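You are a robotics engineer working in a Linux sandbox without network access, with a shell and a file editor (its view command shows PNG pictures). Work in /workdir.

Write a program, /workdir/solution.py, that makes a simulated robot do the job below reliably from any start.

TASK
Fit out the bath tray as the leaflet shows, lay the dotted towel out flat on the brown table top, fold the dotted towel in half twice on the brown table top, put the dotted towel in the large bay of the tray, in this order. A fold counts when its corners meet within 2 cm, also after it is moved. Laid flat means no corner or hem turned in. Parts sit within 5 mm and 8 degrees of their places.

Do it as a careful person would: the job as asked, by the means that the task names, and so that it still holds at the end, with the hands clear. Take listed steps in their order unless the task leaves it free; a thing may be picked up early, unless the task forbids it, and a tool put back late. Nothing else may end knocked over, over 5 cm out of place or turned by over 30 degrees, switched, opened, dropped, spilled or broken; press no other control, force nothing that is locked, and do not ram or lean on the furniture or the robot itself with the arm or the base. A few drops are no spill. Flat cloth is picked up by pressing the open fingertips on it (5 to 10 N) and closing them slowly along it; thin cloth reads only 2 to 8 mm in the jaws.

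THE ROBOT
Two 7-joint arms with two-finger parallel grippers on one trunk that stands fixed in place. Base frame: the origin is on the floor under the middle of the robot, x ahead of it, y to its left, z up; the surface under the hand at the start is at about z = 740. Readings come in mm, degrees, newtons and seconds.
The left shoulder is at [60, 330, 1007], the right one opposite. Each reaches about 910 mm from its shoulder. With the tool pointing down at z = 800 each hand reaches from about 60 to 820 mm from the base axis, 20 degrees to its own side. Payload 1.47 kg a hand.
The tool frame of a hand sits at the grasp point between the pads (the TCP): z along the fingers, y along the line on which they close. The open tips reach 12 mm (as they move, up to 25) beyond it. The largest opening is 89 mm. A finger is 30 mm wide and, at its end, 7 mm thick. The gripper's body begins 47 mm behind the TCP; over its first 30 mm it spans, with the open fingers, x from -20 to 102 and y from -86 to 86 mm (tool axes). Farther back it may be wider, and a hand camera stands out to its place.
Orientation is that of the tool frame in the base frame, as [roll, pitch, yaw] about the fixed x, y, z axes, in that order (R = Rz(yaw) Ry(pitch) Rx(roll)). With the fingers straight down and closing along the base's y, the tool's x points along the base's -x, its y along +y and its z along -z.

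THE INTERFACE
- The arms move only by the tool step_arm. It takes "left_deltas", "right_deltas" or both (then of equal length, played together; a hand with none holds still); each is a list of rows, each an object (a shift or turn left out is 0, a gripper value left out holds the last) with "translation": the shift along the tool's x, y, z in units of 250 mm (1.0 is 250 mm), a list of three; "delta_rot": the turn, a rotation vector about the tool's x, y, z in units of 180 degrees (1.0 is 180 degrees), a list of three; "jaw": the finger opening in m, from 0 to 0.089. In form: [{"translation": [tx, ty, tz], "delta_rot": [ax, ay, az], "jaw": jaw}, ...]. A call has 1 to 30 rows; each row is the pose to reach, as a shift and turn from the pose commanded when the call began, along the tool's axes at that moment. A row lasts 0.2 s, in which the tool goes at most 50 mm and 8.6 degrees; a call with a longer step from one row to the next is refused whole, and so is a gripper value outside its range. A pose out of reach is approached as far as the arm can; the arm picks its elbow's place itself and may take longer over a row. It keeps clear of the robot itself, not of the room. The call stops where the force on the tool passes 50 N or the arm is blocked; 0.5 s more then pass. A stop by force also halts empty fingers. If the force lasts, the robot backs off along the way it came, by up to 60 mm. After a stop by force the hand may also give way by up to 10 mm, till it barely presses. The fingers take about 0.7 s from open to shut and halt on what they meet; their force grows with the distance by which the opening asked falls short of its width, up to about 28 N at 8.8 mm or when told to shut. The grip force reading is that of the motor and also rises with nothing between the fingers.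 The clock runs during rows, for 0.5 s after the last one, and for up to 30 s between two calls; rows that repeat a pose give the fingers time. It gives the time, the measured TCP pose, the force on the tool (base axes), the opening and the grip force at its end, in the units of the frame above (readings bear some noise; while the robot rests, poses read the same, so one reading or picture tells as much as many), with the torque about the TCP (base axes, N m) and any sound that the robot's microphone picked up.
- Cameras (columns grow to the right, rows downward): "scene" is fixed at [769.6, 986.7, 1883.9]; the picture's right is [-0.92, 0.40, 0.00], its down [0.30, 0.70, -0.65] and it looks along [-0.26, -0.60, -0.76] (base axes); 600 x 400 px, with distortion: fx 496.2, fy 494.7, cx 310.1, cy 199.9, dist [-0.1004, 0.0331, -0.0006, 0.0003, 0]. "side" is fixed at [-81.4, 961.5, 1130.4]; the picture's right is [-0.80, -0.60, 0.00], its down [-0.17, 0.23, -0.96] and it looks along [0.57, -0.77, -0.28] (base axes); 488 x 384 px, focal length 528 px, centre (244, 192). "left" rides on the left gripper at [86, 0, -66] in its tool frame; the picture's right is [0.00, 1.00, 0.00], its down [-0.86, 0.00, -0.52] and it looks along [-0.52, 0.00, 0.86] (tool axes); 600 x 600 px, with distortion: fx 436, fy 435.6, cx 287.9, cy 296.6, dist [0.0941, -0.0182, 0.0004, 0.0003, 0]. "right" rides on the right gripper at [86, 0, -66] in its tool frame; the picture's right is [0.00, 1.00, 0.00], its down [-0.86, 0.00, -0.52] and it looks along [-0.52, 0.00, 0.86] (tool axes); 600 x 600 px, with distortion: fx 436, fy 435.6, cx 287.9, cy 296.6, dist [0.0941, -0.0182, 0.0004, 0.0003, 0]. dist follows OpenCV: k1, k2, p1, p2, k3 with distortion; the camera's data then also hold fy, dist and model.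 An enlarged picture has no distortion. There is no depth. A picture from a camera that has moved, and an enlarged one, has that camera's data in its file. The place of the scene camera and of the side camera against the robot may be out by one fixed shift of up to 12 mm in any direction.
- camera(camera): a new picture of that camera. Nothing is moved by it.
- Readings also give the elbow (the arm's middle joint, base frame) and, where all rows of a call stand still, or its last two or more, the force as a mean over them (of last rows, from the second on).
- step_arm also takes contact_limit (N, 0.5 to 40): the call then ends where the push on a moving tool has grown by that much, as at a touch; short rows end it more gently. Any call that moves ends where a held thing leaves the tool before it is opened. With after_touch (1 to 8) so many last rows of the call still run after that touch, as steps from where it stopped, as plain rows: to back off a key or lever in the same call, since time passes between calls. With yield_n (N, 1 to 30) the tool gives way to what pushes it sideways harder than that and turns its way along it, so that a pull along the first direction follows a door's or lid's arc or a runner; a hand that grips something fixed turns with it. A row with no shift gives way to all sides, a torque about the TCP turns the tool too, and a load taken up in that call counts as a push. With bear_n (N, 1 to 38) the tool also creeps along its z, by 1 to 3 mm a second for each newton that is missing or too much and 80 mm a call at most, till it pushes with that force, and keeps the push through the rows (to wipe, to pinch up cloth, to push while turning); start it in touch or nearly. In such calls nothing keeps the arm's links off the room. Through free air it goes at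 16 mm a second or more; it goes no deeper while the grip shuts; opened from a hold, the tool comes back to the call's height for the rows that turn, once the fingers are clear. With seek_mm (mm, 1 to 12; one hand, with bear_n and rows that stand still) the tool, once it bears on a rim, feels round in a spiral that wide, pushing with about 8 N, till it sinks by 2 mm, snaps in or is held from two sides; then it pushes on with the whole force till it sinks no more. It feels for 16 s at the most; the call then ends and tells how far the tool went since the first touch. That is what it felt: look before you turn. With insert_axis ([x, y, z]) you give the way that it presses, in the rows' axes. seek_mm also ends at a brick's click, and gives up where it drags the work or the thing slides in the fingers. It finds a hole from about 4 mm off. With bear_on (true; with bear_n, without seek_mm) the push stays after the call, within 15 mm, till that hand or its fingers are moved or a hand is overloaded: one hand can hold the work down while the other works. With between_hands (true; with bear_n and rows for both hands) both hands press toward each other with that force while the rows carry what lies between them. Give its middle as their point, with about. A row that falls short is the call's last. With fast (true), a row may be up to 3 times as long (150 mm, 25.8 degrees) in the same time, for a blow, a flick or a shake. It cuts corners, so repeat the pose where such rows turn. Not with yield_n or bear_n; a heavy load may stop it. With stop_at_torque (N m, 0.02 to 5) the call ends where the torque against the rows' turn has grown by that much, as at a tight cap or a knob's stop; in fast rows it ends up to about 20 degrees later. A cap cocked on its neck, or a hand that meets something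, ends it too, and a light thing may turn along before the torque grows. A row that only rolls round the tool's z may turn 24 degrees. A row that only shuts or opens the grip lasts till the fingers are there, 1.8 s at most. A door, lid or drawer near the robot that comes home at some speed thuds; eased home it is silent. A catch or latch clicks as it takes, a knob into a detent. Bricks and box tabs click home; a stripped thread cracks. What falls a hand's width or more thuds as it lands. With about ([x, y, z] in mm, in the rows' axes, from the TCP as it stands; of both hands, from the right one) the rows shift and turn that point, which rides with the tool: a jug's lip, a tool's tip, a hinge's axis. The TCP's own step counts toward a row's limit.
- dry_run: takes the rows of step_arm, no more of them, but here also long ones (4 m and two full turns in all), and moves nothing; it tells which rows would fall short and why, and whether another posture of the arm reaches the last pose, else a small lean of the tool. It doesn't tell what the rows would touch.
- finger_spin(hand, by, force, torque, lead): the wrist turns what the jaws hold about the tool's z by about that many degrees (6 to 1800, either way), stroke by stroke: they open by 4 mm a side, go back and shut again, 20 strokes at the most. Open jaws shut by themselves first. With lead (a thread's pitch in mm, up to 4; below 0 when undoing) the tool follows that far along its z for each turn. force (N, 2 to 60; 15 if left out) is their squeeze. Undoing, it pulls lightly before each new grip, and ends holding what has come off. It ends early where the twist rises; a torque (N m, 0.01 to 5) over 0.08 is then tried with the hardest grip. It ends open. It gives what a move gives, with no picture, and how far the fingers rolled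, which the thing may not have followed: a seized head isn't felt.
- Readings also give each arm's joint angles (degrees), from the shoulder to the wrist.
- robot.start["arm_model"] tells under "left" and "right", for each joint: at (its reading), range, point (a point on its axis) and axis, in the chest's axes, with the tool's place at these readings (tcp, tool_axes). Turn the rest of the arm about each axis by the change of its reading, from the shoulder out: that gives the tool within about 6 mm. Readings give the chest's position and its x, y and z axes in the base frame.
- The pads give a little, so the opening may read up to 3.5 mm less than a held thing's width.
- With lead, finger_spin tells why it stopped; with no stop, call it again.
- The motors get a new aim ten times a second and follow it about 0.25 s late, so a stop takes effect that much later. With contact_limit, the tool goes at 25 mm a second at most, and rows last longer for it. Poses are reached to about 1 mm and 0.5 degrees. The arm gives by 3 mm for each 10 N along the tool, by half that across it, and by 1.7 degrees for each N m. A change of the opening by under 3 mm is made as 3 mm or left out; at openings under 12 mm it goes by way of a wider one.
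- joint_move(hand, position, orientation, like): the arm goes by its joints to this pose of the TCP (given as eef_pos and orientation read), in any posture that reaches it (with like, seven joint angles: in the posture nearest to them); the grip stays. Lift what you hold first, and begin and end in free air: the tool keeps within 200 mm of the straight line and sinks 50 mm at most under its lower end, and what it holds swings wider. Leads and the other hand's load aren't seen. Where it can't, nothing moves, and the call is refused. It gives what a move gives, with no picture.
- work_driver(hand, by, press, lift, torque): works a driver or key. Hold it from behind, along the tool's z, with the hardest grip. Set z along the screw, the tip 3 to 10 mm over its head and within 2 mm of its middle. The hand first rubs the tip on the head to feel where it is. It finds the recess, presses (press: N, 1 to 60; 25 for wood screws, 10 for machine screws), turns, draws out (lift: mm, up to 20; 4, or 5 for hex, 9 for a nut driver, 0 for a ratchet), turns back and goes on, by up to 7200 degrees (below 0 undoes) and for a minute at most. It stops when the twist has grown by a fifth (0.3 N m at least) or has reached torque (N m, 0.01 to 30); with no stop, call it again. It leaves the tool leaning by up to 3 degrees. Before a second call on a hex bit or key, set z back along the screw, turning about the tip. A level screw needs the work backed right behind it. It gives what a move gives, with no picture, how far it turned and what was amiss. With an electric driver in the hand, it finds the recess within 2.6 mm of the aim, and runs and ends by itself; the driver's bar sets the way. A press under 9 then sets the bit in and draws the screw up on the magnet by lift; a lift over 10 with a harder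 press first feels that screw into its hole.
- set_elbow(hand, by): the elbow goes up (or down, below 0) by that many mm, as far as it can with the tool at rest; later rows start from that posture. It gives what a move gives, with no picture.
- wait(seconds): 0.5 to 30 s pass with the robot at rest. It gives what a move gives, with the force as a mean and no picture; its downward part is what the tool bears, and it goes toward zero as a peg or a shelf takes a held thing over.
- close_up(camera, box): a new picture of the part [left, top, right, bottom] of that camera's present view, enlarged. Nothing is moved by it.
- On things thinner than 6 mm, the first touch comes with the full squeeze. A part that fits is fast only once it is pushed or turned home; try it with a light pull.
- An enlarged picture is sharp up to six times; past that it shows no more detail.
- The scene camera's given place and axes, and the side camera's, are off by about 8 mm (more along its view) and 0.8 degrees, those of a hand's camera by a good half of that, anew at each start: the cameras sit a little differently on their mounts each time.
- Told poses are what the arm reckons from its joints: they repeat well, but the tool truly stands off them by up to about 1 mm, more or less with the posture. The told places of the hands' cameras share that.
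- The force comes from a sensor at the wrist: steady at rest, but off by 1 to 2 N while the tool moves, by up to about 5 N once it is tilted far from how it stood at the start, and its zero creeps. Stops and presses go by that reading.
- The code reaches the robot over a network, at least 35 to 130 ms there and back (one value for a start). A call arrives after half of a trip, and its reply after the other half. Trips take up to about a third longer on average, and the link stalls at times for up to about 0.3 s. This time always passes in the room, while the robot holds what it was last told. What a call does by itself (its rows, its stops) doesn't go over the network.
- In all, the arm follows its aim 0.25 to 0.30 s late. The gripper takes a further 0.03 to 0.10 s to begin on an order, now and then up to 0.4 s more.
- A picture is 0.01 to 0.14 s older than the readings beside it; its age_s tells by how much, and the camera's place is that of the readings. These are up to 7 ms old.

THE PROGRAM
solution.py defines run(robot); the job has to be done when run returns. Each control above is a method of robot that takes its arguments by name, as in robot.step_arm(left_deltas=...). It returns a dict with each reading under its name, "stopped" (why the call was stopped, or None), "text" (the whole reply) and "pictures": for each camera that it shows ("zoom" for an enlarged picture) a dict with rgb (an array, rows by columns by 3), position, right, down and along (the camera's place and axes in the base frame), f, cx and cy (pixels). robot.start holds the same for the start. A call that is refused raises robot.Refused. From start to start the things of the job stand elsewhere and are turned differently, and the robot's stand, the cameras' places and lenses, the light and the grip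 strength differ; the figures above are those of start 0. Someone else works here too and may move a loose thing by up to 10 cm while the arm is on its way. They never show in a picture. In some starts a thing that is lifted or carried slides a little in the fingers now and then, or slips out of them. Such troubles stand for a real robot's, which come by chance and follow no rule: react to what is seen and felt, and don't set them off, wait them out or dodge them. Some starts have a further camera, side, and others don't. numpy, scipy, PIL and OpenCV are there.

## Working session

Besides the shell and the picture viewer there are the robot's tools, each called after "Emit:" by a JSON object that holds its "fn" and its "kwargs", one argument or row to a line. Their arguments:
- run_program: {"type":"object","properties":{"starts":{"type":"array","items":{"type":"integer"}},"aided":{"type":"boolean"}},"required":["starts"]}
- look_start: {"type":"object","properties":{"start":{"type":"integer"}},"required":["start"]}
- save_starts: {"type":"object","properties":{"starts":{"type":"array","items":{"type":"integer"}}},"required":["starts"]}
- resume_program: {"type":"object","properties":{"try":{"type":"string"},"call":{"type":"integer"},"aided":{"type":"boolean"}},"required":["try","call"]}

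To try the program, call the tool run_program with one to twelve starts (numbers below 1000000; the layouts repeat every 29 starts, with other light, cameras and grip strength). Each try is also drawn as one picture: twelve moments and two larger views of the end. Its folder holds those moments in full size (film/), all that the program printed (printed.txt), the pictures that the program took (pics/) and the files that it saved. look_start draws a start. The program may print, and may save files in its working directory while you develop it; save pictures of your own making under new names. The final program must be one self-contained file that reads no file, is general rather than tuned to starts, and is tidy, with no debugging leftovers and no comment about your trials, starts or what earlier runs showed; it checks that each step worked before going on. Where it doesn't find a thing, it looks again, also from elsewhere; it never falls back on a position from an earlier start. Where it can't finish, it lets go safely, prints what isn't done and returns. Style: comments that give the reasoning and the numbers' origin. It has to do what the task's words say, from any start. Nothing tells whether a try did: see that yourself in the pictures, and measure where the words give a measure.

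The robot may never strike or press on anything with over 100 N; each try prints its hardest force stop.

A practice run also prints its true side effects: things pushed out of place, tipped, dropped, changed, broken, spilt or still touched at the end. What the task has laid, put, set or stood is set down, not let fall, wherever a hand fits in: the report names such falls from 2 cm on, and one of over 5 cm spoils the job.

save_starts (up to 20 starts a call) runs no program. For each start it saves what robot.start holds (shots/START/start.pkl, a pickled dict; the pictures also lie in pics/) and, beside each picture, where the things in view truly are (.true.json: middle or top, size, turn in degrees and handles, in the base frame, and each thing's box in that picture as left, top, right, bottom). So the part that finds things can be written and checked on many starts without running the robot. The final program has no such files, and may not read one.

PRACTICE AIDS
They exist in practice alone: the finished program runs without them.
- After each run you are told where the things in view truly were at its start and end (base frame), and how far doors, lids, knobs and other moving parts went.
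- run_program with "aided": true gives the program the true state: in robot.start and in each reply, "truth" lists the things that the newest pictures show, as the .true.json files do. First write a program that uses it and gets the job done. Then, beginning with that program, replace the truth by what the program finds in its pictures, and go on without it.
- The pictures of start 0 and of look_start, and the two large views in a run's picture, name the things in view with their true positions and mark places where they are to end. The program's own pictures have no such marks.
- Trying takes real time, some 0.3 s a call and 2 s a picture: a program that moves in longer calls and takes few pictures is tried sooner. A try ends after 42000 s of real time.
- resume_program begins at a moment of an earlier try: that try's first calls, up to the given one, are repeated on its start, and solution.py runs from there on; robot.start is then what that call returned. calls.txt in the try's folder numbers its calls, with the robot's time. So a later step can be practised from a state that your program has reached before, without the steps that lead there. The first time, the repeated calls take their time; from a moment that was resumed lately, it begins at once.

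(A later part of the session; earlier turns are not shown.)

```bash
cd /workdir && cat tools/dev.py tools/mock.py tools/mocktest.py tools/dg.sh tools/vload.py tools/fs.py
```

```text
# ---- development logging (never part of the final file)
import os as _os, sys as _sys, time as _time, pickle as _pickle, traceback as _tb
START = int(_os.getcwd().split('start')[-1].split('_')[0]) if 'start' in _os.getcwd() else 0
_log = open('log.txt', 'w', buffering=1); _D = dict(n=0, truth=None, t0=_time.time(), t=0, views=0, cell=None)
np.set_printoptions(precision=1, suppress=True, linewidth=250)
_NAMES = {'bottle stand': STAND, 'blue soap dish': DISH, 'yuzu soap': SOAP, 'small body wash bottle': GREEN, 'small conditioner bottle': PLAIN, 'small shampoo bottle': ORANGE, 'cypress bath tray': TRAY}
def _s(a):
    if isinstance(a, Thing): return f'<{a.shape.name} {_s(a.centre)} y{a.yaw:.1f} t{np.degrees(np.arccos(np.clip(a.axes[2,2],-1,1))):.1f} s{a.score:.2f}>'
    if isinstance(a, (Solid, Bottle)): return a.name
    if isinstance(a, Tip): return f'<{"pt" if a.hems is None else "C" + "-+"[int(np.linalg.det(a.hems) > 0)]} {a.place[0]:.0f},{a.place[1]:.0f} a{angle_of(a.inward):.0f} s{a.score:.2f} f{a.free:.1f}>'
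    if isinstance(a, Pinch): return f'{a.hand}:[{_s(a.tip)},{a.facing:.0f}] {a.opening:.0f}'
    if isinstance(a, View): return f'view{a.number}'
    if isinstance(a, np.ndarray): return f'array{a.shape}' if a.size > 24 else _s(a.tolist())
    if isinstance(a, (list, tuple)): return '[' + ','.join(_s(x) for x in a) + ']'
    if isinstance(a, dict): return '{' + ','.join(f'{_s(k)}:{_s(v)}' for k, v in a.items()) + '}'
    if isinstance(a, (float, np.floating)): return f'{a:.1f}'
    return str(a)[:300] if not isinstance(a, str) else a
def print(*a): _log.write(f'[{_D["n"]} {_D["t"]:.0f}s {_time.time()-_D["t0"]:.0f}r] ' + ' '.join(_s(x) for x in a) + '\n')
def true(name):
    for t in _D['truth'] or ():
        if t['name'] == name or _NAMES.get(t['name']) is name: return t
def _tr(shape):
    t = true(shape)
    return f"true{_s(t['centre'])} y{t['yaw']+90} t{t['tilt']}" if t else ''
def _wrap(owner, name, after=None, quiet=False):
    f = getattr(owner, name)
    def g(self, *a, **k):
        if not quiet: print('>', name, *a, *([k] if k else []))
        r = f(self, *a, **k)
        if after: after(self, r, *a, **k)
        return r
    setattr(owner, name, g)
def _called(self, r, control, **k):
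    _D['n'] += 1; _D['t'] = r.get('time_s', _D['t']); _D['cell'] = self
    if r.get('truth'): _D['truth'] = r['truth']
    if _time.time() - _D['t0'] > globals().get('LIMIT', 1e9): raise RuntimeError('dev time limit')
    if control != 'camera':
        hs = [h for h in SIDE if h + '_deltas' in k or k.get('hand') == h]
        print('  .', control[:5], *[f"{h[0]}{len(k.get(h+'_deltas',[]))} {_s(self.pose(h))} F{_s(self.force(h))} w{self.opening(h)} g{self.readings[h+'_finger_force']:.0f} q{[round(v) for v in self.readings[h+'_joint angles']]}".replace(', ', ',') for h in hs])
        for h in getattr(self, 'loads', ()):
            t = true(self.loads[h].shape)
            if t: print('  . load off', (np.array(t['centre']) - self.load_at(h, self.pose(h)).centre) @ self.axes(h), 'tilt', t['tilt'])
    if r.get('stopped'): print('  . stopped:', r['stopped'][:90])
    if 'seek_mm' in k: print('  seek:', r['text'][-260:].replace(chr(10), ' '))
def _looked(self, v, hand):
    v.number = _D['views']; _D['views'] += 1
    _os.makedirs('views', exist_ok=True)
    pic = dict(v.picture); pic['rgb'] = cv2.imencode('.png', pic['rgb'])[1]
    _pickle.dump(dict(pic=pic, hand=hand, pos=self.place(hand), rot=self.axes(hand), w=self.opening(hand), mount=v.camera.mount, tones=v.camera.table_tones, truth=_D['truth'], n=_D['n'],
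                      things={k.name: (t.centre, t.axes) for k, t in self.things.items()}, loads={h: (t.shape.name, t.centre, t.axes) for h, t in self.loads.items()}), open(f'views/{v.number}.pkl', 'wb'))
    print('  look', hand, v)
def save_state(cell):
    _pickle.dump(dict(cams={h: (c.mount, c.table_tones) for h, c in cell.cameras.items()}, things={k.name: (t.centre, t.axes) for k, t in cell.things.items()}, leaflet=cell.leaflet, heap=cell.heap, edge=cell.table_edge), open('state.pkl', 'wb'))
def load_state(cell, f):
    s = _pickle.load(open(f, 'rb')); by = {k.name: k for k in _NAMES.values()}
    for h, (m, t) in s['cams'].items(): cell.cameras[h].mount, cell.cameras[h].table_tones = m, t
    cell.things = {by[n]: Thing(by[n], *v) for n, v in s['things'].items()}; cell.leaflet, cell.heap, cell.table_edge = s['leaflet'], s['heap'], s['edge']
_wrap(Arms, 'call', _called, True); _wrap(Cell, 'look', _looked, True)
_wrap(Cell, 'recheck', lambda s, r, v, k: print('  recheck', r, s.things[k], _tr(k)), True)
_wrap(Cell, 'matches', lambda s, r, v, k, rests: print('  matches', k, r[:4], _tr(k)), True)
_wrap(Cell, 'examine', lambda s, r, k, p: print('  examined', k, s.things.get(k), _tr(k)))
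_wrap(Cell, 'survey', lambda s, r: (save_state(s), print('surveyed', {h: c.mount for h, c in s.cameras.items()}, 'edge', s.table_edge, 'leaflet', s.leaflet[[0, 29], :2], *[f'\n      {_s(t)} {_tr(k)}' for k, t in s.things.items()])))
for _n in ('pick', 'set_down', 'insert', 'plan_tipping', 'recover'): _wrap(Fitter, _n)
_wrap(Fitter, 'lower', lambda s, r, *a: print('  lowered to', r), True)
_wrap(Fitter, 'fit_out', lambda s, r: (save_state(s.cell), print('FITTED')), True)
_wrap(Fitter, 'is_seated', lambda s, r, step: print('SEATED' if r else 'NOT SEATED', s.seat(*step), _tr(step[0])), True)
_confirm = confirm
def confirm(view, guess, radius, covers=(), freedom=RESTING, least=0.6):
    t = _confirm(view, guess, radius, covers, freedom, least)
    if freedom is not RESTING or least in (0.1, 0.4): print('  confirm', view, t, 'shift', t.centre - guess.centre, _tr(t.shape))
    return t
def _tw():
    t = true('dotted towel'); return f"{_s(np.array(t['own_corners']).astype(int))} open {t['lies_open']} top {t.get('top_z')} " + str({k: v for k, v in t.items() if k not in ('name', 'centre', 'corners', 'own_corners', 'lies_open', 'top_z', 'box')} or '') if t else ''
_wrap(Folder, 'overview', lambda s, r, *a: print('TOP', r.plan.view, f'area {r.area / LONG / SHORT:.3f}', _tw(), 'frame', np.array([t.place for t in r.frame()]).round().astype(int), 'sides', r.sides().round().astype(int), 'blunt', [round(t.missing) for t in r.frame()], 'tips', r.tips()[:4]), True)
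_wrap(Folder, 'close_on', lambda s, r, p: print('PINCHED', {p.hand: s.cell.opening(p.hand)}))
_wrap(Folder, 'stretch', lambda s, r: print('STRETCHED', r, {h: s.cell.opening(h) for h in s.holds}), True)
_wrap(Folder, 'find_room', lambda s, r: (save_state(s.cell), print('ROOM', r, r - [s.cell.table_edge + SHORT, s.cell.things[TRAY].centre[1] + 143])), True)
for _n in ('take', 'let_go', 'recover', 'spread', 'smooth', 'iron', 'slide', 'draw_out', 'lay_open', 'fold', 'fold_again', 'unfold', 'stow', 'inspect'): _wrap(Folder, _n)
#HOOKS
_run = run
def run(robot):
    _D['truth'] = robot.start.get('truth')
    try: _run(robot)
    except Exception: print(_tb.format_exc()); _sys.stdout.write('EXC\n')
    print('END')
"""kinematic stand-in for the robot: catches coding errors and infeasible plans before a long run"""
exec(open('/workdir/tools/vload.py').read())
class Mock:
    class Refused(Exception): pass
    def __init__(s, edge, ty):
        s.p={'left':np.array([460,270,1031,180,0,0.]),'right':np.array([460,-270,1031,-180,0,0.])}; s.w={h:88.7 for h in SIDE}; s.t=0; s.n=0
        s.towel=(np.array([edge+175,ty+260]),3,(320,410)); s.spans=[]; s.log=[]
        s.start=s.reply(); s.start['pictures']={}
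    def reply(s,stopped=None):
        r={'stopped':stopped,'time_s':s.t,'text':''}
        for h,p in s.p.items():
            r.update({h+'_eef_pos':p[:3].tolist(),h+'_orientation':Rotation.from_matrix(tool_axes(p)).as_euler('xyz',degrees=True).tolist(),h+'_gripper_width':s.w[h],h+'_contact_force':[0,0,3],h+'_finger_force':0,h+'_elbow':(shoulder(h)+[0,0,297]).tolist(),h+'_joint angles':[0]*6+[wrist_roll(h,p)]})
        return r
    def step_arm(s,contact_limit=None,**k):
        base={h:s.p[h].copy() for h in SIDE if h+'_deltas' in k}; s.t+=.6; s.n+=1
        for i in range(len(k[next(iter(base))+'_deltas'])):
            s.t+=.2
            for h,b in base.items():
                row=k[h+'_deltas'][i]; A=tool_axes(b)
                q=pose_from(b[:3]+A@np.array(row.get('translation',[0,0,0]))*250,A@turn(np.array(row.get('delta_rot',[0,0,0]))*180),s.p[h][3])
                ang=np.degrees(Rotation.from_matrix(tool_axes(q)@tool_axes(s.p[h]).T).magnitude())
                if norm((q-s.p[h])[:3])>50*(1+2*k.get('fast',0)) or ang>8.6*(1+2*k.get('fast',0)): raise s.Refused(f'row {i} too long')
                if not 0<spare_reach(h,q)<520 or abs(wrist_roll(h,q))>172: s.log.append(f'call {s.n} {h} {q.round()} spare {spare_reach(h,q):.0f} roll {wrist_roll(h,q):.0f}')
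                s.p[h]=q
                if 'jaw' in row: s.w[h]=max(row['jaw']*1000,2.5)
            g=clearance(s.p['left'],s.w['left'],np.vstack(hand_parts(s.p['right'],s.w['right'])))
            if g<8: s.log.append(f'call {s.n} hands {g:.0f} {s.p["left"].round()} {s.p["right"].round()} {s.w}')
            W={h:(p[:3]-247*tool_axes(p)[:,2]) for h,p in s.p.items()}; g=min(norm((np.linspace(W[h],shoulder(h))-W[OTHER[h]])[:,:2]).min() for h in SIDE)
            if g<118: s.log.append(f'call {s.n} arms {g:.0f} {s.p["left"].round()} {s.p["right"].round()}')
            for h in base:
                g=clearance(s.p[h],s.w[h],s.cell.obstacles())
                if g<2: s.log.append(f'call {s.n} {h} {s.p[h].round()} gap {g:.0f}')
            if contact_limit and len(base)==2 and s.spans and norm((s.p['left']-s.p['right'])[:3])>s.spans[0]: s.spans.pop(0); return s.reply('touch')
            if contact_limit and any(s.p[h][2]-tip_length(s.w[h])<TABLE+2 for h in base): return s.reply('touch')
        return s.reply()
    def joint_move(s,hand,position,orientation,like):
        s.p[hand]=in_range(hand,pose_from(position,Rotation.from_euler('xyz',orientation,degrees=True).as_matrix(),0)); return s.reply()
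    def wait(s,seconds): return s.reply()
    def camera(s,camera):
        p=s.p[camera]; A=tool_axes(p); pic=dict(position=p[:3]+A@LENS,right=A@[0,1,0],down=A@[-.857,0,-.515],along=A@[-.515,0,.857],f=436,cx=300,cy=300)
        x,y=np.meshgrid(*[(np.arange(1200)+.5-600)/872]*2); d=x[...,None]*pic['right']+y[...,None]*pic['down']+pic['along']
        P=(pic['position']+d*((743-pic['position'][2])/np.minimum(d[...,2:],-.01)))[...,:2]-s.towel[0]
        v=P@toward(s.towel[1])+s.towel[2][0]/2; u=P@toward(s.towel[1]+90)+s.towel[2][1]/2
        inside=(u>0)&(v>0)&(v<s.towel[2][0])&(u<s.towel[2][1]); odd=u//13.666%2
        dot=(np.hypot(u%13.666-6.83,(v+6.83*odd)%13.666-6.83)<3.3)&(v>3.5)&(v<s.towel[2][0]-3.5)
        im=np.where(inside[...,None],np.where(dot[...,None],[30,45,95],[235,230,215]),[130,92,70]).astype(np.uint8)
        pic['rgb']=cv2.GaussianBlur(cv2.resize(im,(600,600),interpolation=cv2.INTER_AREA),(0,0),.6)
        r=s.reply(); r['pictures']={camera:pic}; return r
def mock_cell(edge,ty,footR,footL):
    r=Mock(edge,ty); c=r.cell=Cell(r); c.table_edge=edge; c.things[TRAY]=Thing(TRAY,[edge+180,ty-143,761],np.eye(3))
    for st in LEAFLET_STEPS: c.things[st[0]]=Fitter(c).seat(*st)
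    a,b=np.add(footR,[edge,ty]),np.add(footL,[edge,ty]); sh,ac=grid(np.linspace(0,1,22),np.linspace(-212,212,30)).T
    c.leaflet=np.vstack([np.stack([sh*155,ac,sh*265],1),np.stack([sh*193,ac,0*sh],1)])@turn(UP*(angle_of(b-a)-90)).T+at_height((a+b)/2,TABLE)
    c.walls=np.vstack([grid([edge+700], np.arange(ty-513, 800, 40), range(740,1400,40)),grid(np.arange(100, edge+700, 40), [ty-513], range(740,1400,40))])
    c.heap=at_height([r.towel[0]],760)
    for cam in c.cameras.values(): cam.table_tones=tones(np.array([130,92,70.]))
    return r,c
CASES=pickle.load(open('/workdir/tools/rooms.pkl','rb'))
exec(open('/workdir/tools/mock.py').read())
import traceback
np.set_printoptions(suppress=True,linewidth=200)
for k,case in CASES.items():
    if len(sys.argv)>1 and str(k) not in sys.argv[1:]: continue
    r,c=mock_cell(*case); t0=time.time(); f=Folder(c); c.view_tray=lambda: c.look_at('right', c.things[TRAY].world([-25, 95, 35]), 210, 180); print('##',k,case[:2],f.corner,f.corner-case[:2]-[320,0],'cpu %.1f'%(time.time()-t0),end=' ')
    r.towel=(f.corner+[-160,205],0.5,r.towel[2]); f.true_up=lambda *a: False
    _p=c.play
    def play(paths,op,**k):
        if sys._getframe(1).f_code.co_name=='iron': r.ironed+=len(paths)
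        return _p(paths,op,**k)
    c.play=play; _i=f.iron
    def iron(e,*a,**k):
        r.ironed=0; _i(e,*a,**k)
        if r.ironed<len(e): r.log.append(f'call - ironed {r.ironed}/{len(e)}')
    f.iron=iron
    def attempt(name,fn):
        r.log.clear()
        try: fn()
        except Exception: print('\n   FAIL',name,[x.name for x in traceback.extract_tb(sys.exc_info()[2])][2:],sys.exc_info()[1],end=''); f.holds={}; [c.glide({h:lifted_to(c.pose(h),max(900,c.place(h)[2]))}) for h in SIDE]
        seen={}; [seen.setdefault(l.split()[1],l) for l in r.log]; [print('\n   ',name,l,end='') for l in list(seen.values())[:2]]
    for sp in (440,360,270,360):
        r.spans=[sp]; attempt(f'spread{sp}',f.spread)
    for h,i in (('left',1),('right',0)):
        F=f.overview(520).frame(); c.park('left'); attempt('draw'+h,lambda:(f.take(Pinch(h,F[i],SIDE[h])),f.draw_out(h)))
    F=f.overview(520).frame()
    for a,b in ((0,1),(2,3)): attempt(f'tug{a}{b}',lambda:f.slide({'right':F[a],'left':F[b]},{'right':[(0,-8)],'left':[(0,8)]}))
    [attempt('iron',lambda:f.iron(cs)) for cs in by_hands(F,range(4))]
    attempt('fold1',f.smooth); r.towel=(f.corner+[-240,205],0.5,(160,410))
    attempt('fold2',f.fold_again); r.towel=(f.corner+[-240,102.5],0.5,(160,205))
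    attempt('stow',f.stow); r.towel=(f.centre,0.5,(205,160)); attempt('inspect',f.inspect)
    print(' sim',round(r.t),'cpu',round(time.time()-t0))
#!/bin/sh
# dg.sh RUN [extra regex]
sed -n '/ROOM/,$p' /workdir/runs/$1/log.txt | grep -E "PEEK (laid|ironed)|TOP|Trying|> (slide|iron|fold |stow)|STRETCH|Not done|passed its limit|blocked${2:+|$2}" | sed 's/tips.*//; s/ s1.00 f1.0//g; s/frame .* sides/sides/; s/ [0-9]*s [0-9]*r\]/]/; s/<<run_path.*//; s/ open [0-9.]* top/ top/; s/ {.turn.*//; s/ {.yaw.*} sides/ sides/; s/\],\[/|/g; s/> iron .*>}/> iron/; s/> slide.*/> slide/; s/> fold .*/> fold/; s/PEEK //; s/view/v/' | cut -c1-150
import pickle,glob,time,sys,os
src=''.join(open(f).read() for f in sorted(glob.glob('/workdir/src/[a-y]_*.py')))
open('/tmp/all_src.py','w').write(src)
exec(compile(src,'/tmp/all_src.py','exec'))
from PIL import Image
NAMES={'bottle stand':STAND,'blue soap dish':DISH,'yuzu soap':SOAP,'small body wash bottle':GREEN,'small conditioner bottle':PLAIN,'small shampoo bottle':ORANGE,'cypress bath tray':TRAY}
def true_things(truth):
    return {NAMES[t['name']]:Thing(NAMES[t['name']],t['centre'],turn(UP*(t['yaw']+90))) for t in truth if t['name'] in NAMES}
def load(d):
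    S=[s for s in pickle.load(open(d+'/shots.pkl','rb')) if any(s['pic'].get('dist',[0]))]
    cams={h:Camera() for h in SIDE}; V=[]; T={}; raw={}
    for s in S:
        v=View(s['pic'],cams[s['hand']],s['pos'],s['rot'],s['w']); v.tag=s['tag']; V.append(v)
        if v.camera.table_tones is None: v.camera.table_tones=np.median(tones(v.rgb[:360]).reshape(-1,3),0)
        T.update(true_things(s['truth'])); raw.update({t['name']:t for t in s['truth']})
    return V,T,raw
def draw(view,things,scale=1):
    im=cv2.resize(view.rgb.astype(np.uint8),None,fx=scale,fy=scale,interpolation=cv2.INTER_CUBIC)
    cs,_=cv2.findContours(view.open_sight,cv2.RETR_LIST,cv2.CHAIN_APPROX_NONE)
    cv2.drawContours(im,[c*scale for c in cs],-1,(255,0,255),1)
    for t in things:
        for p in view.project(t.world(visible_edges(view,t)[:,:3])):
            cv2.circle(im,tuple(int(round(k)) for k in (p+.5)*scale-.5),1,(255,0,0),-1)
    return im
def tile(ims,cols,f,w=None):
    if w: ims=[cv2.resize(i,(w,w*i.shape[0]//i.shape[1]),interpolation=cv2.INTER_AREA) for i in ims]
    H=max(i.shape[0] for i in ims); W=max(i.shape[1] for i in ims)
    ims=[np.pad(i,((0,H-i.shape[0]),(0,W-i.shape[1]),(0,0))) for i in ims]
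    while len(ims)%cols: ims.append(ims[0]*0)
    Image.fromarray(np.vstack([np.hstack(ims[k:k+cols]) for k in range(0,len(ims),cols)])).save(f)
BY={k.name:k for k in NAMES.values()}
def view_of(d,n,cams=None):
    s=pickle.load(open(f'/workdir/runs/{d}/views/{n}.pkl','rb'))
    pic=dict(s['pic']); pic['rgb']=cv2.imdecode(pic['rgb'],1)
    if cams is None: c=Camera(); c.mount=s['mount']
    else: c=cams[s['hand']]
    c.table_tones=s['tones']
    v=View(pic,c,s['pos'],s['rot'],s['w']); v.s=s; v.number=n
    v.things={BY[k]:Thing(BY[k],*t) for k,t in s['things'].items()}
    v.true=true_things(s['truth'] or []); v.raw={t['name']:t for t in s['truth'] or []}
    v.loads={h:Thing(BY[t[0]],s['pos']+s['rot']@t[1],s['rot']@t[2]) for h,t in s['loads'].items() if h==s['hand']}
    return v
np.set_printoptions(precision=2,suppress=True,linewidth=200)
def cell_of(run):
    """a Cell (without a robot) with the state saved by that run"""
    s=pickle.load(open(f'/workdir/runs/{run}/state.pkl','rb')); by={k.name:k for k in NAMES.values()}
    class R: start={}
    c=Cell(R()); c.things={by[n]:Thing(by[n],*v) for n,v in s['things'].items()}; c.leaflet,c.heap,c.table_edge=s['leaflet'],s['heap'],s['edge']
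    for h,(m,t) in s['cams'].items(): c.cameras[h].mount,c.cameras[h].table_tones=m,t
    back,side=c.table_edge+700,c.things[TRAY].centre[1]-370
    c.walls=np.vstack([grid([back],np.arange(side,800,40),range(740,1400,40)),grid(np.arange(100,back,40),[side],range(740,1400,40))])
    return c
#!/usr/bin/env python3
"""fs.py RUN : true corners through the last fold sequence"""
import sys,re
for r in sys.argv[1:]:
    L=open(f'/workdir/runs/{r}/log.txt').read().split('\n'); print('==',r)
    idx=[i for i,l in enumerate(L) if re.search(r'> fold( |$)',l)]
    if not idx: continue
    tops=[i for i in range(idx[-1]) if ' TOP ' in L[i]]
    v=''
    for l in L[tops[-1]:]:
        m=re.search(r'look \w+ view(\d+)',l)
        if m: v=m.group(1)
        m=re.search(r'^\[(\d+) .*?\] (PEEK \w+( \w+)?|TOP).*? (\[\[.*?\]\]) open \S+ top (\S+)',l)
        if m: print(m.group(1),'v'+v,m.group(2).replace('PEEK ',''),m.group(4).replace('],[',' | ').strip('[]'),'top',m.group(5))
        elif re.search(r'> (fold|stow|iron|unfold)|Trying',l): print('  ',l.split('] ',1)[1][:60])
        elif 'PINCHED' in l: print('     ',l.split('] ',1)[1][:60])
```

```bash
cd /workdir && cat src/c_vision.py | sed -n 1,249p
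```

```text
# ---------------------------------------------------------------------------------------------
# Pictures
# ---------------------------------------------------------------------------------------------

LENS = np.array([86.0, 0.0, -66.0])     # the hand camera's place in the tool's axes


def tones(rgb):
    """log(red / green), log(blue / green) and log(green); the 8 tames the grain in the dark."""
    red, green, blue = np.moveaxis(np.log(np.maximum(rgb, 0) + 8), -1, 0)
    return np.stack([red - green, blue - green, green], -1)


def blur(image, sigma):
    return cv2.GaussianBlur(image.astype(np.float32), (0, 0), sigma)


def disc(radius):
    width = 2 * int(round(radius)) + 1
    return cv2.getStructuringElement(cv2.MORPH_ELLIPSE, (width, width))


def fill_hull(mask, pixels, value):
    hull = cv2.convexHull(np.clip(np.round(pixels), -5000, 5000).astype(np.int32))
    cv2.fillConvexPoly(mask, hull, value)


def sample(image, pixels):
    """The image's values at these (column, row) places, which must have three dimensions."""
    pixels = pixels.astype(np.float32)
    return cv2.remap(image, pixels[..., 0], pixels[..., 1], cv2.INTER_LINEAR)


class Camera:
    """What is learnt about one hand's camera as the job goes on."""

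    def __init__(self):
        self.mount = np.zeros(6)    # shift and turn from its told place, in its own axes
        self.table_tones = None


class View:
    """One hand-camera picture, with the hand's own fingers masked out."""

    def __init__(self, picture, camera, place, axes, opening):
        self.picture, self.camera = picture, camera
        self.rgb = picture['rgb'].astype(np.float32)
        self.told_axes = np.array([picture['right'], picture['down'], picture['along']]).T
        self.open_sight = np.zeros(self.rgb.shape[:2], np.uint8)
        self.open_sight[3:-25, 3:-3] = 255      # the palm may show in the lowest rows
        tip = tip_length(opening)
        finger = np.vstack([grid((-18, 18), (-2, 11), [tip + 3]),
                            grid((-20, 20), (-2, 42), [tip - 62])]) + [0, opening / 2, 0]
        for side in (-1, 1):
            fill_hull(self.open_sight, self.project(place + finger * [1, side, 1] @ axes.T), 0)

    @property
    def eye(self):
        return self.picture['position'] + self.told_axes @ self.camera.mount[:3]

    def project(self, points):
        """Array indices (column, row) of points, by OpenCV's lens model."""
        lens = self.picture
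        seen = (points - self.eye) @ (self.told_axes @ turn(self.camera.mount[3:]))
        x, y = np.moveaxis(seen[..., :2] / np.maximum(seen[..., 2:], 1), -1, 0)
        k1, k2, p1, p2 = lens.get('dist', [0] * 5)[:4]
        r2 = np.minimum(x * x + y * y, 2)   # farther out the polynomial would fold back
        gain = 1 + k1 * r2 + k2 * r2 * r2 + 2 * (p1 * y + p2 * x)
        return np.stack([lens['f'] * (x * gain + p2 * r2) + lens['cx'],
                         lens.get('fy', lens['f']) * (y * gain + p1 * r2) + lens['cy']], -1) - 0.5

    def sight(self, covers=()):
        """The part of the picture that neither the fingers nor these point clouds hide."""
        mask = self.open_sight.copy()
        for points in covers:
            fill_hull(mask, self.project(points), 0)
        return cv2.erode(mask, disc(3))

    def pixel_size(self, point):
        return norm(point - self.eye) / self.picture['f']


class Plan:
    """A view redrawn from straight above, true to scale at height z; columns run along x."""

    def __init__(self, view, low, high, z, step, covers=()):
        self.view, self.low, self.z, self.step = view, np.array(low[:2], float), z, step
        x, y = np.meshgrid(np.arange(low[0], high[0], step), np.arange(low[1], high[1], step))
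        self.xy = np.stack([x, y], -1)
        pixels = view.project(at_height(self.xy, z))
        coarser = step / view.pixel_size(at_height(view.eye, z))
        self.rgb = sample(blur(view.rgb, 0.35 * coarser) if coarser > 1.5 else view.rgb, pixels)
        self.seen = sample(view.sight(covers), pixels) == 255
        self.tones = tones(self.rgb) - view.camera.table_tones

    def likeness(self, tint):
        """From 0 to 1; the purer a tint, the more it varies with shade and gloss."""
        spread = 0.05 + 0.3 * norm(tint[:2])
        hue = np.exp(-0.5 * (norm(self.tones[..., :2] - tint[:2]) / spread) ** 2)
        return hue * np.clip((self.tones[..., 2] - tint[2]) / 0.2, 0, 1) * self.seen

    def edge_field(self):
        """Cosine and sine of twice each edge's normal, fading out below 3 % of contrast a cell.

        Faint edges count nearly as much as stark ones: the stand is as brown as the table.
        """
        logs = blur(np.log(self.rgb + 8), 0.7)
        dy, dx = np.gradient(logs, axis=(0, 1))
        xx, yy, xy = (dx * dx).mean(-1), (dy * dy).mean(-1), (dx * dy).mean(-1)
        weight = self.seen / (xx + yy + 0.03 ** 2)
        return blur(np.stack([(xx - yy) * weight, 2 * xy * weight], -1), 0.7)

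    def cast(self, points):
        """Where points at other heights appear on this plan, as (column, row)."""
        eye = self.view.eye
        shadows = eye + (points - eye) * ((self.z - eye[2]) / (points[..., 2:] - eye[2]))
        return (shadows[..., :2] - self.low) / self.step


# ---------------------------------------------------------------------------------------------
# Finding and measuring rigid things
# ---------------------------------------------------------------------------------------------

def visible_edges(view, thing, face_only=False):
    """The edge samples in sight; if asked, only those near the height at which most of them lie."""
    edges = thing.shape.edges_from(thing.local(view.eye))
    heights = thing.world(edges[:, :3])[:, 2]
    if face_only:
        alike = abs(heights - heights[:, None]) < 6
        return edges[alike[(abs(heights - heights[:, None]) < 2).sum(1).argmax()]]
    return edges[heights > thing.skin[:, 2].min() + thing.sunk - 0.1]


def search(view, guess, radius, swing, step=None, covers=()):
    """The best match of edges and tint within `radius` (in x and y) and `swing` of the guess.

    Only a level face keeps its look over a long way, so a wide search uses nothing else.
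    """
    wide = np.max(radius) > 60
    shape = guess.shape
    step = step or max(view.pixel_size(guess.centre), 0.7)
    span = norm(guess.skin[:, :2] - guess.centre[:2]).max()
    face = guess.world(visible_edges(view, guess, True)[:, :3])
    z = np.median(face[:, 2]) if wide else guess.centre[2]
    slant = norm((guess.centre - view.eye)[:2]) / (view.eye[2] - guess.skin[:, 2].max())
    smear = 0 if wide else min(abs(slant) + 0.3, 2) * np.ptp(guess.skin[:, 2]) * 0.6
    half = int((span + 8 + smear) / step)
    margin = np.add(radius, (half + 0.5) * step)
    plan = Plan(view, guess.centre[:2] - margin, guess.centre[:2] + margin, z, step, covers)
    tinted = (plan.likeness(shape.tint) - 0.4) * plan.seen if shape.tint else 0 * plan.seen
    field = np.dstack([plan.edge_field(), tinted]).astype(np.float32)
    corner = (guess.centre[:2] - plan.low) / step - half
    # Turns so fine that the thing's ends are never more than about a cell and a half out.
    turns = np.linspace(-swing, swing, 2 * int(np.ceil(np.radians(swing) * span / step / 3)) + 1)
    best = guess.moved(0)
    for spin in turns:
        trial = guess.moved(0, UP * spin)
        edges = visible_edges(view, trial, wide)
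        cells = plan.cast(trial.world(edges[:, :3])) - corner
        runs = plan.cast(trial.world(edges[:, :3] + edges[:, 3:])) - corner - cells
        stamp = np.zeros((2 * half + 1, 2 * half + 1, 3), np.float32)
        columns, rows = np.clip(np.round(cells).astype(int), 0, 2 * half).T
        np.add.at(stamp, (rows, columns), at_height(-toward(2 * angle_of(runs.T)), 0) / len(rows))
        body = np.zeros(stamp.shape[:2], np.uint8)
        blocks = [plan.cast(trial.world(grid(*block.T))) - corner for block in shape.blocks]
        for outline in blocks if blocks and not wide else [cells]:
            fill_hull(body, outline, 1)
        stamp[..., 2] = body / max(body.sum(), 1)
        _, score, _, spot = cv2.minMaxLoc(cv2.matchTemplate(field, stamp, cv2.TM_CCORR))
        if score > best.score:
            best = trial.moved(at_height((spot - corner) * step, 0))
            best.score = score
    return best


class Sighting:
    """Where a thing's edges really lie in a view, each sought within `reach` mm of its place."""

    def __init__(self, view, thing, reach, covers=()):
        self.view, self.thing = view, thing
        # Feet are blurred by their shadow, so a sharp top face is measured alone.
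        edges = visible_edges(view, thing, thing.shape in (STAND, DISH) and thing.is_upright)
        points = thing.world(edges[:, :3])
        pixels = view.project(points)
        runs = unit(view.project(thing.world(edges[:, :3] + edges[:, 3:])) - pixels)
        normals = runs[:, ::-1] * [1, -1]
        span = max(reach / view.pixel_size(thing.centre), 2.0)
        steps = np.arange(-span - 1.5, span + 1.6, 0.5)
        probes = pixels[:, None] + steps[:, None] * normals[:, None]
        profile = np.mean([sample(view.rgb, probes + k * runs[:, None]) for k in range(-3, 4)], 0)
        contrast = (profile[:, 4:] - profile[:, :-4]) / (profile.mean(1, keepdims=True) + 8)
        contrast, steps = norm(contrast) / np.sqrt(3), steps[2:-2]
        peak = (contrast * np.exp(-0.5 * (steps / span) ** 2))[:, 1:-1].argmax(1) + 1
        before, top, after = (contrast[np.arange(len(peak)), peak + k] for k in (-1, 0, 1))
        fine = (after - before) / np.maximum(2 * top - before - after, 1e-6) / 4
        in_sight = sample(view.sight(covers), pixels[None])[0] == 255
        good = in_sight & (top > 0.04) & (abs(fine) < 0.7)
        self.share_in_sight = in_sight.mean()
        self.points, self.normals = edges[good, :3], normals[good]
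        self.pixels = (pixels + (steps[peak] + fine)[:, None] * normals)[good]

    def misses(self, thing):
        """How many pixels each edge would be off if the thing stood so."""
        return ((self.view.project(thing.world(self.points)) - self.pixels) * self.normals).sum(1)


RESTING = (30, 30, 1e-3, 1e-3, 1e-3, 10)    # how far x, y, z and the three turns may be out
STILL = (1, 1, 1e-3, 1e-3, 1e-3, 0.5)       # for what is known well and partly hidden
FLOATING = (30, 30, 10, 1, 1, 10)           # as things seem to a camera not yet calibrated


def adjust(sightings, things, freedom=RESTING, camera=None, slack=0.7):
    """Fit the things, and a camera's mount if given, to all sightings at once."""
    mount_spread = np.array([4, 4, 7, 0.4, 0.4, 0.4])       # from the robot's description

    def placed(values):
        changes = values[6:].reshape(-1, 6) * freedom
        return {thing.shape: thing.moved(change[:3], change[3:] * bool(thing.period))
                for thing, change in zip(things, changes)}

    def errors(values):
        if camera:
            camera.mount = values[:6] * mount_spread
        trial = placed(values)
        misses = np.concatenate([each.misses(trial[each.thing.shape]) for each in sightings])
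        # An edge more than `slack` pixels off is most likely another edge, and counts ever less.
        return np.concatenate([np.sign(misses) * np.sqrt(np.log1p((misses / slack) ** 2)), values])

    start = np.zeros(6 + 6 * len(things))
    if camera:
        start[:6] = camera.mount / mount_spread
    values = least_squares(errors, start, x_scale='jac', max_nfev=20).x
    errors(values)
    return list(placed(values).values())


def measure(view, thing, covers, freedom, least):
    """Refine a close guess, and score the part of it that is in sight.

    With less than the share `least` in sight, the rest counts against it.
    """
    for reach in (2.0, 1.0):
        sighting = Sighting(view, thing, reach, covers)
        thing, = adjust([sighting], [thing], freedom)
    score = search(view, thing, 1, 0, covers=covers).score
    thing.score = score / max(sighting.share_in_sight, least)
    return thing
```

```bash
cd /workdir && python3 tools/fs.py 035_start145 035_start147 035_start149 035_start151 035_start153 035_start154 035_start158 035_start167 | cut -c1-130; ls runs/035_start149 | head -20
```

```text
== 035_start145
429 v TOP 309,377,749 | 323,391,741 | 309,-18,742 | 306,-13,752 top 757.0
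   > fold [right:[<pt 307,389 a-45 s1.00 f1.0>,1] 54,left:[<pt 
      PINCHED {right:54.4}
      PINCHED {right:53.6}
== 035_start147
== 035_start149
296 v TOP 407,-153,741 | 403,-147,748 | 408,258,748 | 416,259,742 top 757.0
   > fold [right:[<pt 408,259 a-46 s1.00 f1.0>,1] 54,left:[<pt 
      PINCHED {right:3.7}
      PINCHED {left:4.4}
315 v75 held 407,-150,741 | 402,-142,748 | 440,209,773 | 449,216,772 top 788.0
318 v77 laid 404,-149,741 | 400,-142,749 | 428,-116,763 | 437,-124,754 top 778.0
323 v78 let left 403,-149,741 | 400,-142,748 | 428,-119,769 | 437,-123,758 top 779.0
328 v79 let right 402,-150,741 | 398,-143,749 | 407,-149,759 | 430,-132,754 top 769.0
   > iron {right:<pt 398,-147 a43 s1.00 f1.0>,left:<pt 543,-151
338 v80 ironed 401,-150,741 | 397,-143,748 | 402,-153,754 | 418,-141,757 top 758.0
   > stow
340 v81 TOP 401,-150,741 | 397,-143,748 | 402,-153,754 | 418,-141,757 top 758.0
      PINCHED {right:6.3}
353 v84 held 429,-127,758 | 415,-121,766 | 419,-119,784 | 423,-96,796 top 802.0
== 035_start151
354 v TOP 360,258,741 | 369,268,741 | 353,-145,741 | 359,-138,748 top 755.0
   > fold [right:[<pt 363,267 a-47 s1.00 f1.0>,1] 54,left:[<pt 
== 035_start153
328 v TOP 409,-115,741 | 730,-97,741 | 721,296,741 | 403,295,741 top 750.0
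   > fold [right:[<pt 733,-104 a136 s1.00 f1.0>,1] 46,left:[<pt
      PINCHED {right:2.4}
      PINCHED {left:2.4}
341 v77 held 413,-108,741 | 694,-62,761 | 695,255,771 | 412,299,741 top 775.0
== 035_start154
323 v TOP 403,-70,741 | 405,-57,743 | 424,341,749 | 424,344,744 top 756.0
   > fold [right:[<pt 425,344 a-48 s1.00 f1.0>,1] 54,left:[<pt 
   Trying again: the hands cannot take the towel where it lies.
330 v74 TOP 403,-70,741 | 405,-57,743 | 424,341,749 | 424,344,744 top 756.0
      PINCHED {right:2.4}
      PINCHED {left:2.4}
352 v78 laid 561,-91,742 | 568,-86,743 | 567,326,751 | 566,322,747 top 769.0
356 v79 let left 561,-91,742 | 568,-87,743 | 566,325,749 | 566,322,745 top 756.0
361 v80 let right 569,-98,742 | 576,-93,743 | 566,319,749 | 565,316,744 top 751.0
365 v81 TOP 569,-98,742 | 576,-93,743 | 566,319,749 | 565,316,744 top 751.0
367 v82 TOP 569,-98,742 | 576,-93,743 | 566,319,749 | 565,316,744 top 751.0
== 035_start158
== 035_start167
calls.txt
film.png
log.txt
printed.txt
solution.py
state.pkl
views
```

```bash
cd /workdir && sh tools/dg.sh 035_start149 | tail -22; cat tools/topc.py; cat tools/fv.py; cat tools/sub.py
```

```text
[218] STRETCHED 439.4 {left:3.3,right:2.2}
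[221] laid [[502,34,747|696,-117,754|433,170,741|699,316,747]] top 772.0 
[227] TOP v54 area 0.589 [[502,34,747|696,-117,754|433,170,741|699,332,741]] top 771.0  sides [319,271,174,540] blunt [0,1,80,33] 
[235] STRETCHED 347.8 {right:3.0,left:1.9}
[239] laid [[402,-150,746|703,-113,754|699,232,747|418,254,750]] top 758.0 
[250] TOP v60 area 1.013 [[402,-150,746|718,-139,749|725,253,746|417,254,750]] top 751.0  sides [327,323,412,401] blunt [2,9,14,5] 
[250] > iron {depth:58.1}
[255] ironed [[402,-150,746|718,-139,749|725,253,746|413,260,752]] top 752.0 
[255] > iron {depth:68.4}
[260] ironed [[402,-150,746|722,-144,747|725,253,746|413,260,752]] top 752.0 
[263] TOP v63 area 1.015 [[402,-150,746|722,-144,747|725,253,746|413,260,752]] top 752.0  sides [326,321,412,400] blunt [2,0,7,5] 
[263] > fold
[279] laid [[407,-152,747|426,-122,769|439,240,769|418,257,752]] top 769.0 
[285] > iron 743.8 64.0
[292] ironed [[407,-153,741|403,-147,748|408,258,748|416,259,742]] top 757.0 
[296] TOP v72 area 0.519 [[407,-153,741|403,-147,748|408,258,748|416,259,742]] top 757.0  sides [161,158,409,416] blunt [5,0,4,3] 
[296] > fold
[318] laid [[404,-149,741|400,-142,749|428,-116,763|437,-124,754]] top 778.0 
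[328] > iron 747.6 72
[338] ironed [[401,-150,741|397,-143,748|402,-153,754|418,-141,757]] top 758.0 
[338] > stow
[340] TOP v81 area 0.269 [[401,-150,741|397,-143,748|402,-153,754|418,-141,757]] top 758.0  sides [170,160,211,204] blunt [10,2,2,1] 
"""topc.py run view [run view..]: measured top corners vs truth"""
exec(open('/workdir/tools/vload.py').read()); np.set_printoptions(suppress=True,precision=0)
for t in sys.argv[1:]:
    if 'start' in t: d=t; continue
    v=view_of(d,int(t)); tw=v.raw['dotted towel']; T=np.array(tw['own_corners']); z=TABLE+(5 if tw['lies_open']>.4 else 9)+(6 if tw['centre'][1]<-250 else 0)
    cl=Cloth(v,np.array(tw['centre']),330,z); fr=cl.frame(); cs=cl.corners()
    print(d[9:],t,'true',T.astype(int).tolist(),'frame',[f.place.round().astype(int).tolist() for f in fr[:2]],'pattern',[(*c.place.round().astype(int).tolist(),round(float(c.score),2),round(float(c.free),1)) for c in cs])
#!/usr/bin/env python3
"""fv.py cols w R run n n [run n ..]: rectified top views round the towel (x up, y left), true corners marked"""
exec(open('/workdir/tools/vload.py').read())
cols,W,R=map(int,sys.argv[1:4]); ims=[]
for t in sys.argv[4:]:
    if 'start' in t: d=t; continue
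    if t[0]=='R': R=int(t[1:]); continue
    v=view_of(d,int(t)); tw=v.raw.get('dotted towel'); c=np.array(tw['centre'][:2]) if tw else np.array([float(k) for k in os.environ['C'].split(',')])
    g=np.linspace(R,-R,W); X,Y=np.meshgrid(g+c[0],g+c[1],indexing='ij'); z=float(os.environ.get('Z',745))
    P=v.project(np.stack([X.ravel(),Y.ravel(),np.full(W*W,z)],1)).reshape(W,W,2).astype(np.float32)
    im=cv2.remap(v.rgb.astype(np.uint8),P[...,0],P[...,1],cv2.INTER_CUBIC)
    if tw:
        for k,p in enumerate(tw['own_corners']):
            q=(int((c[1]+R-p[1])/(2*R)*W),int((c[0]+R-p[0])/(2*R)*W)); cv2.circle(im,q,2,(255,0,0),-1); cv2.putText(im,str(k),(q[0]+3,q[1]-3),0,.4,(255,0,0),1)
    cv2.putText(im,f'{d[9:]} v{t}',(3,14),0,.5,(0,255,0),1); ims.append(im)
tile(ims,cols,'/tmp/v/a.png')
def sub(f,a,b,c=1):
    f='/workdir/'+f; s=open(f).read(); assert a in s,(f,a); open(f,'w').write(s.replace(a,b,c))
def between(f,a,b,new):
    f='/workdir/'+f; s=open(f).read(); i=s.index(a); j=s.index(b,i+1) if b else len(s); open(f,'w').write(s[:i]+new+s[j:])
```

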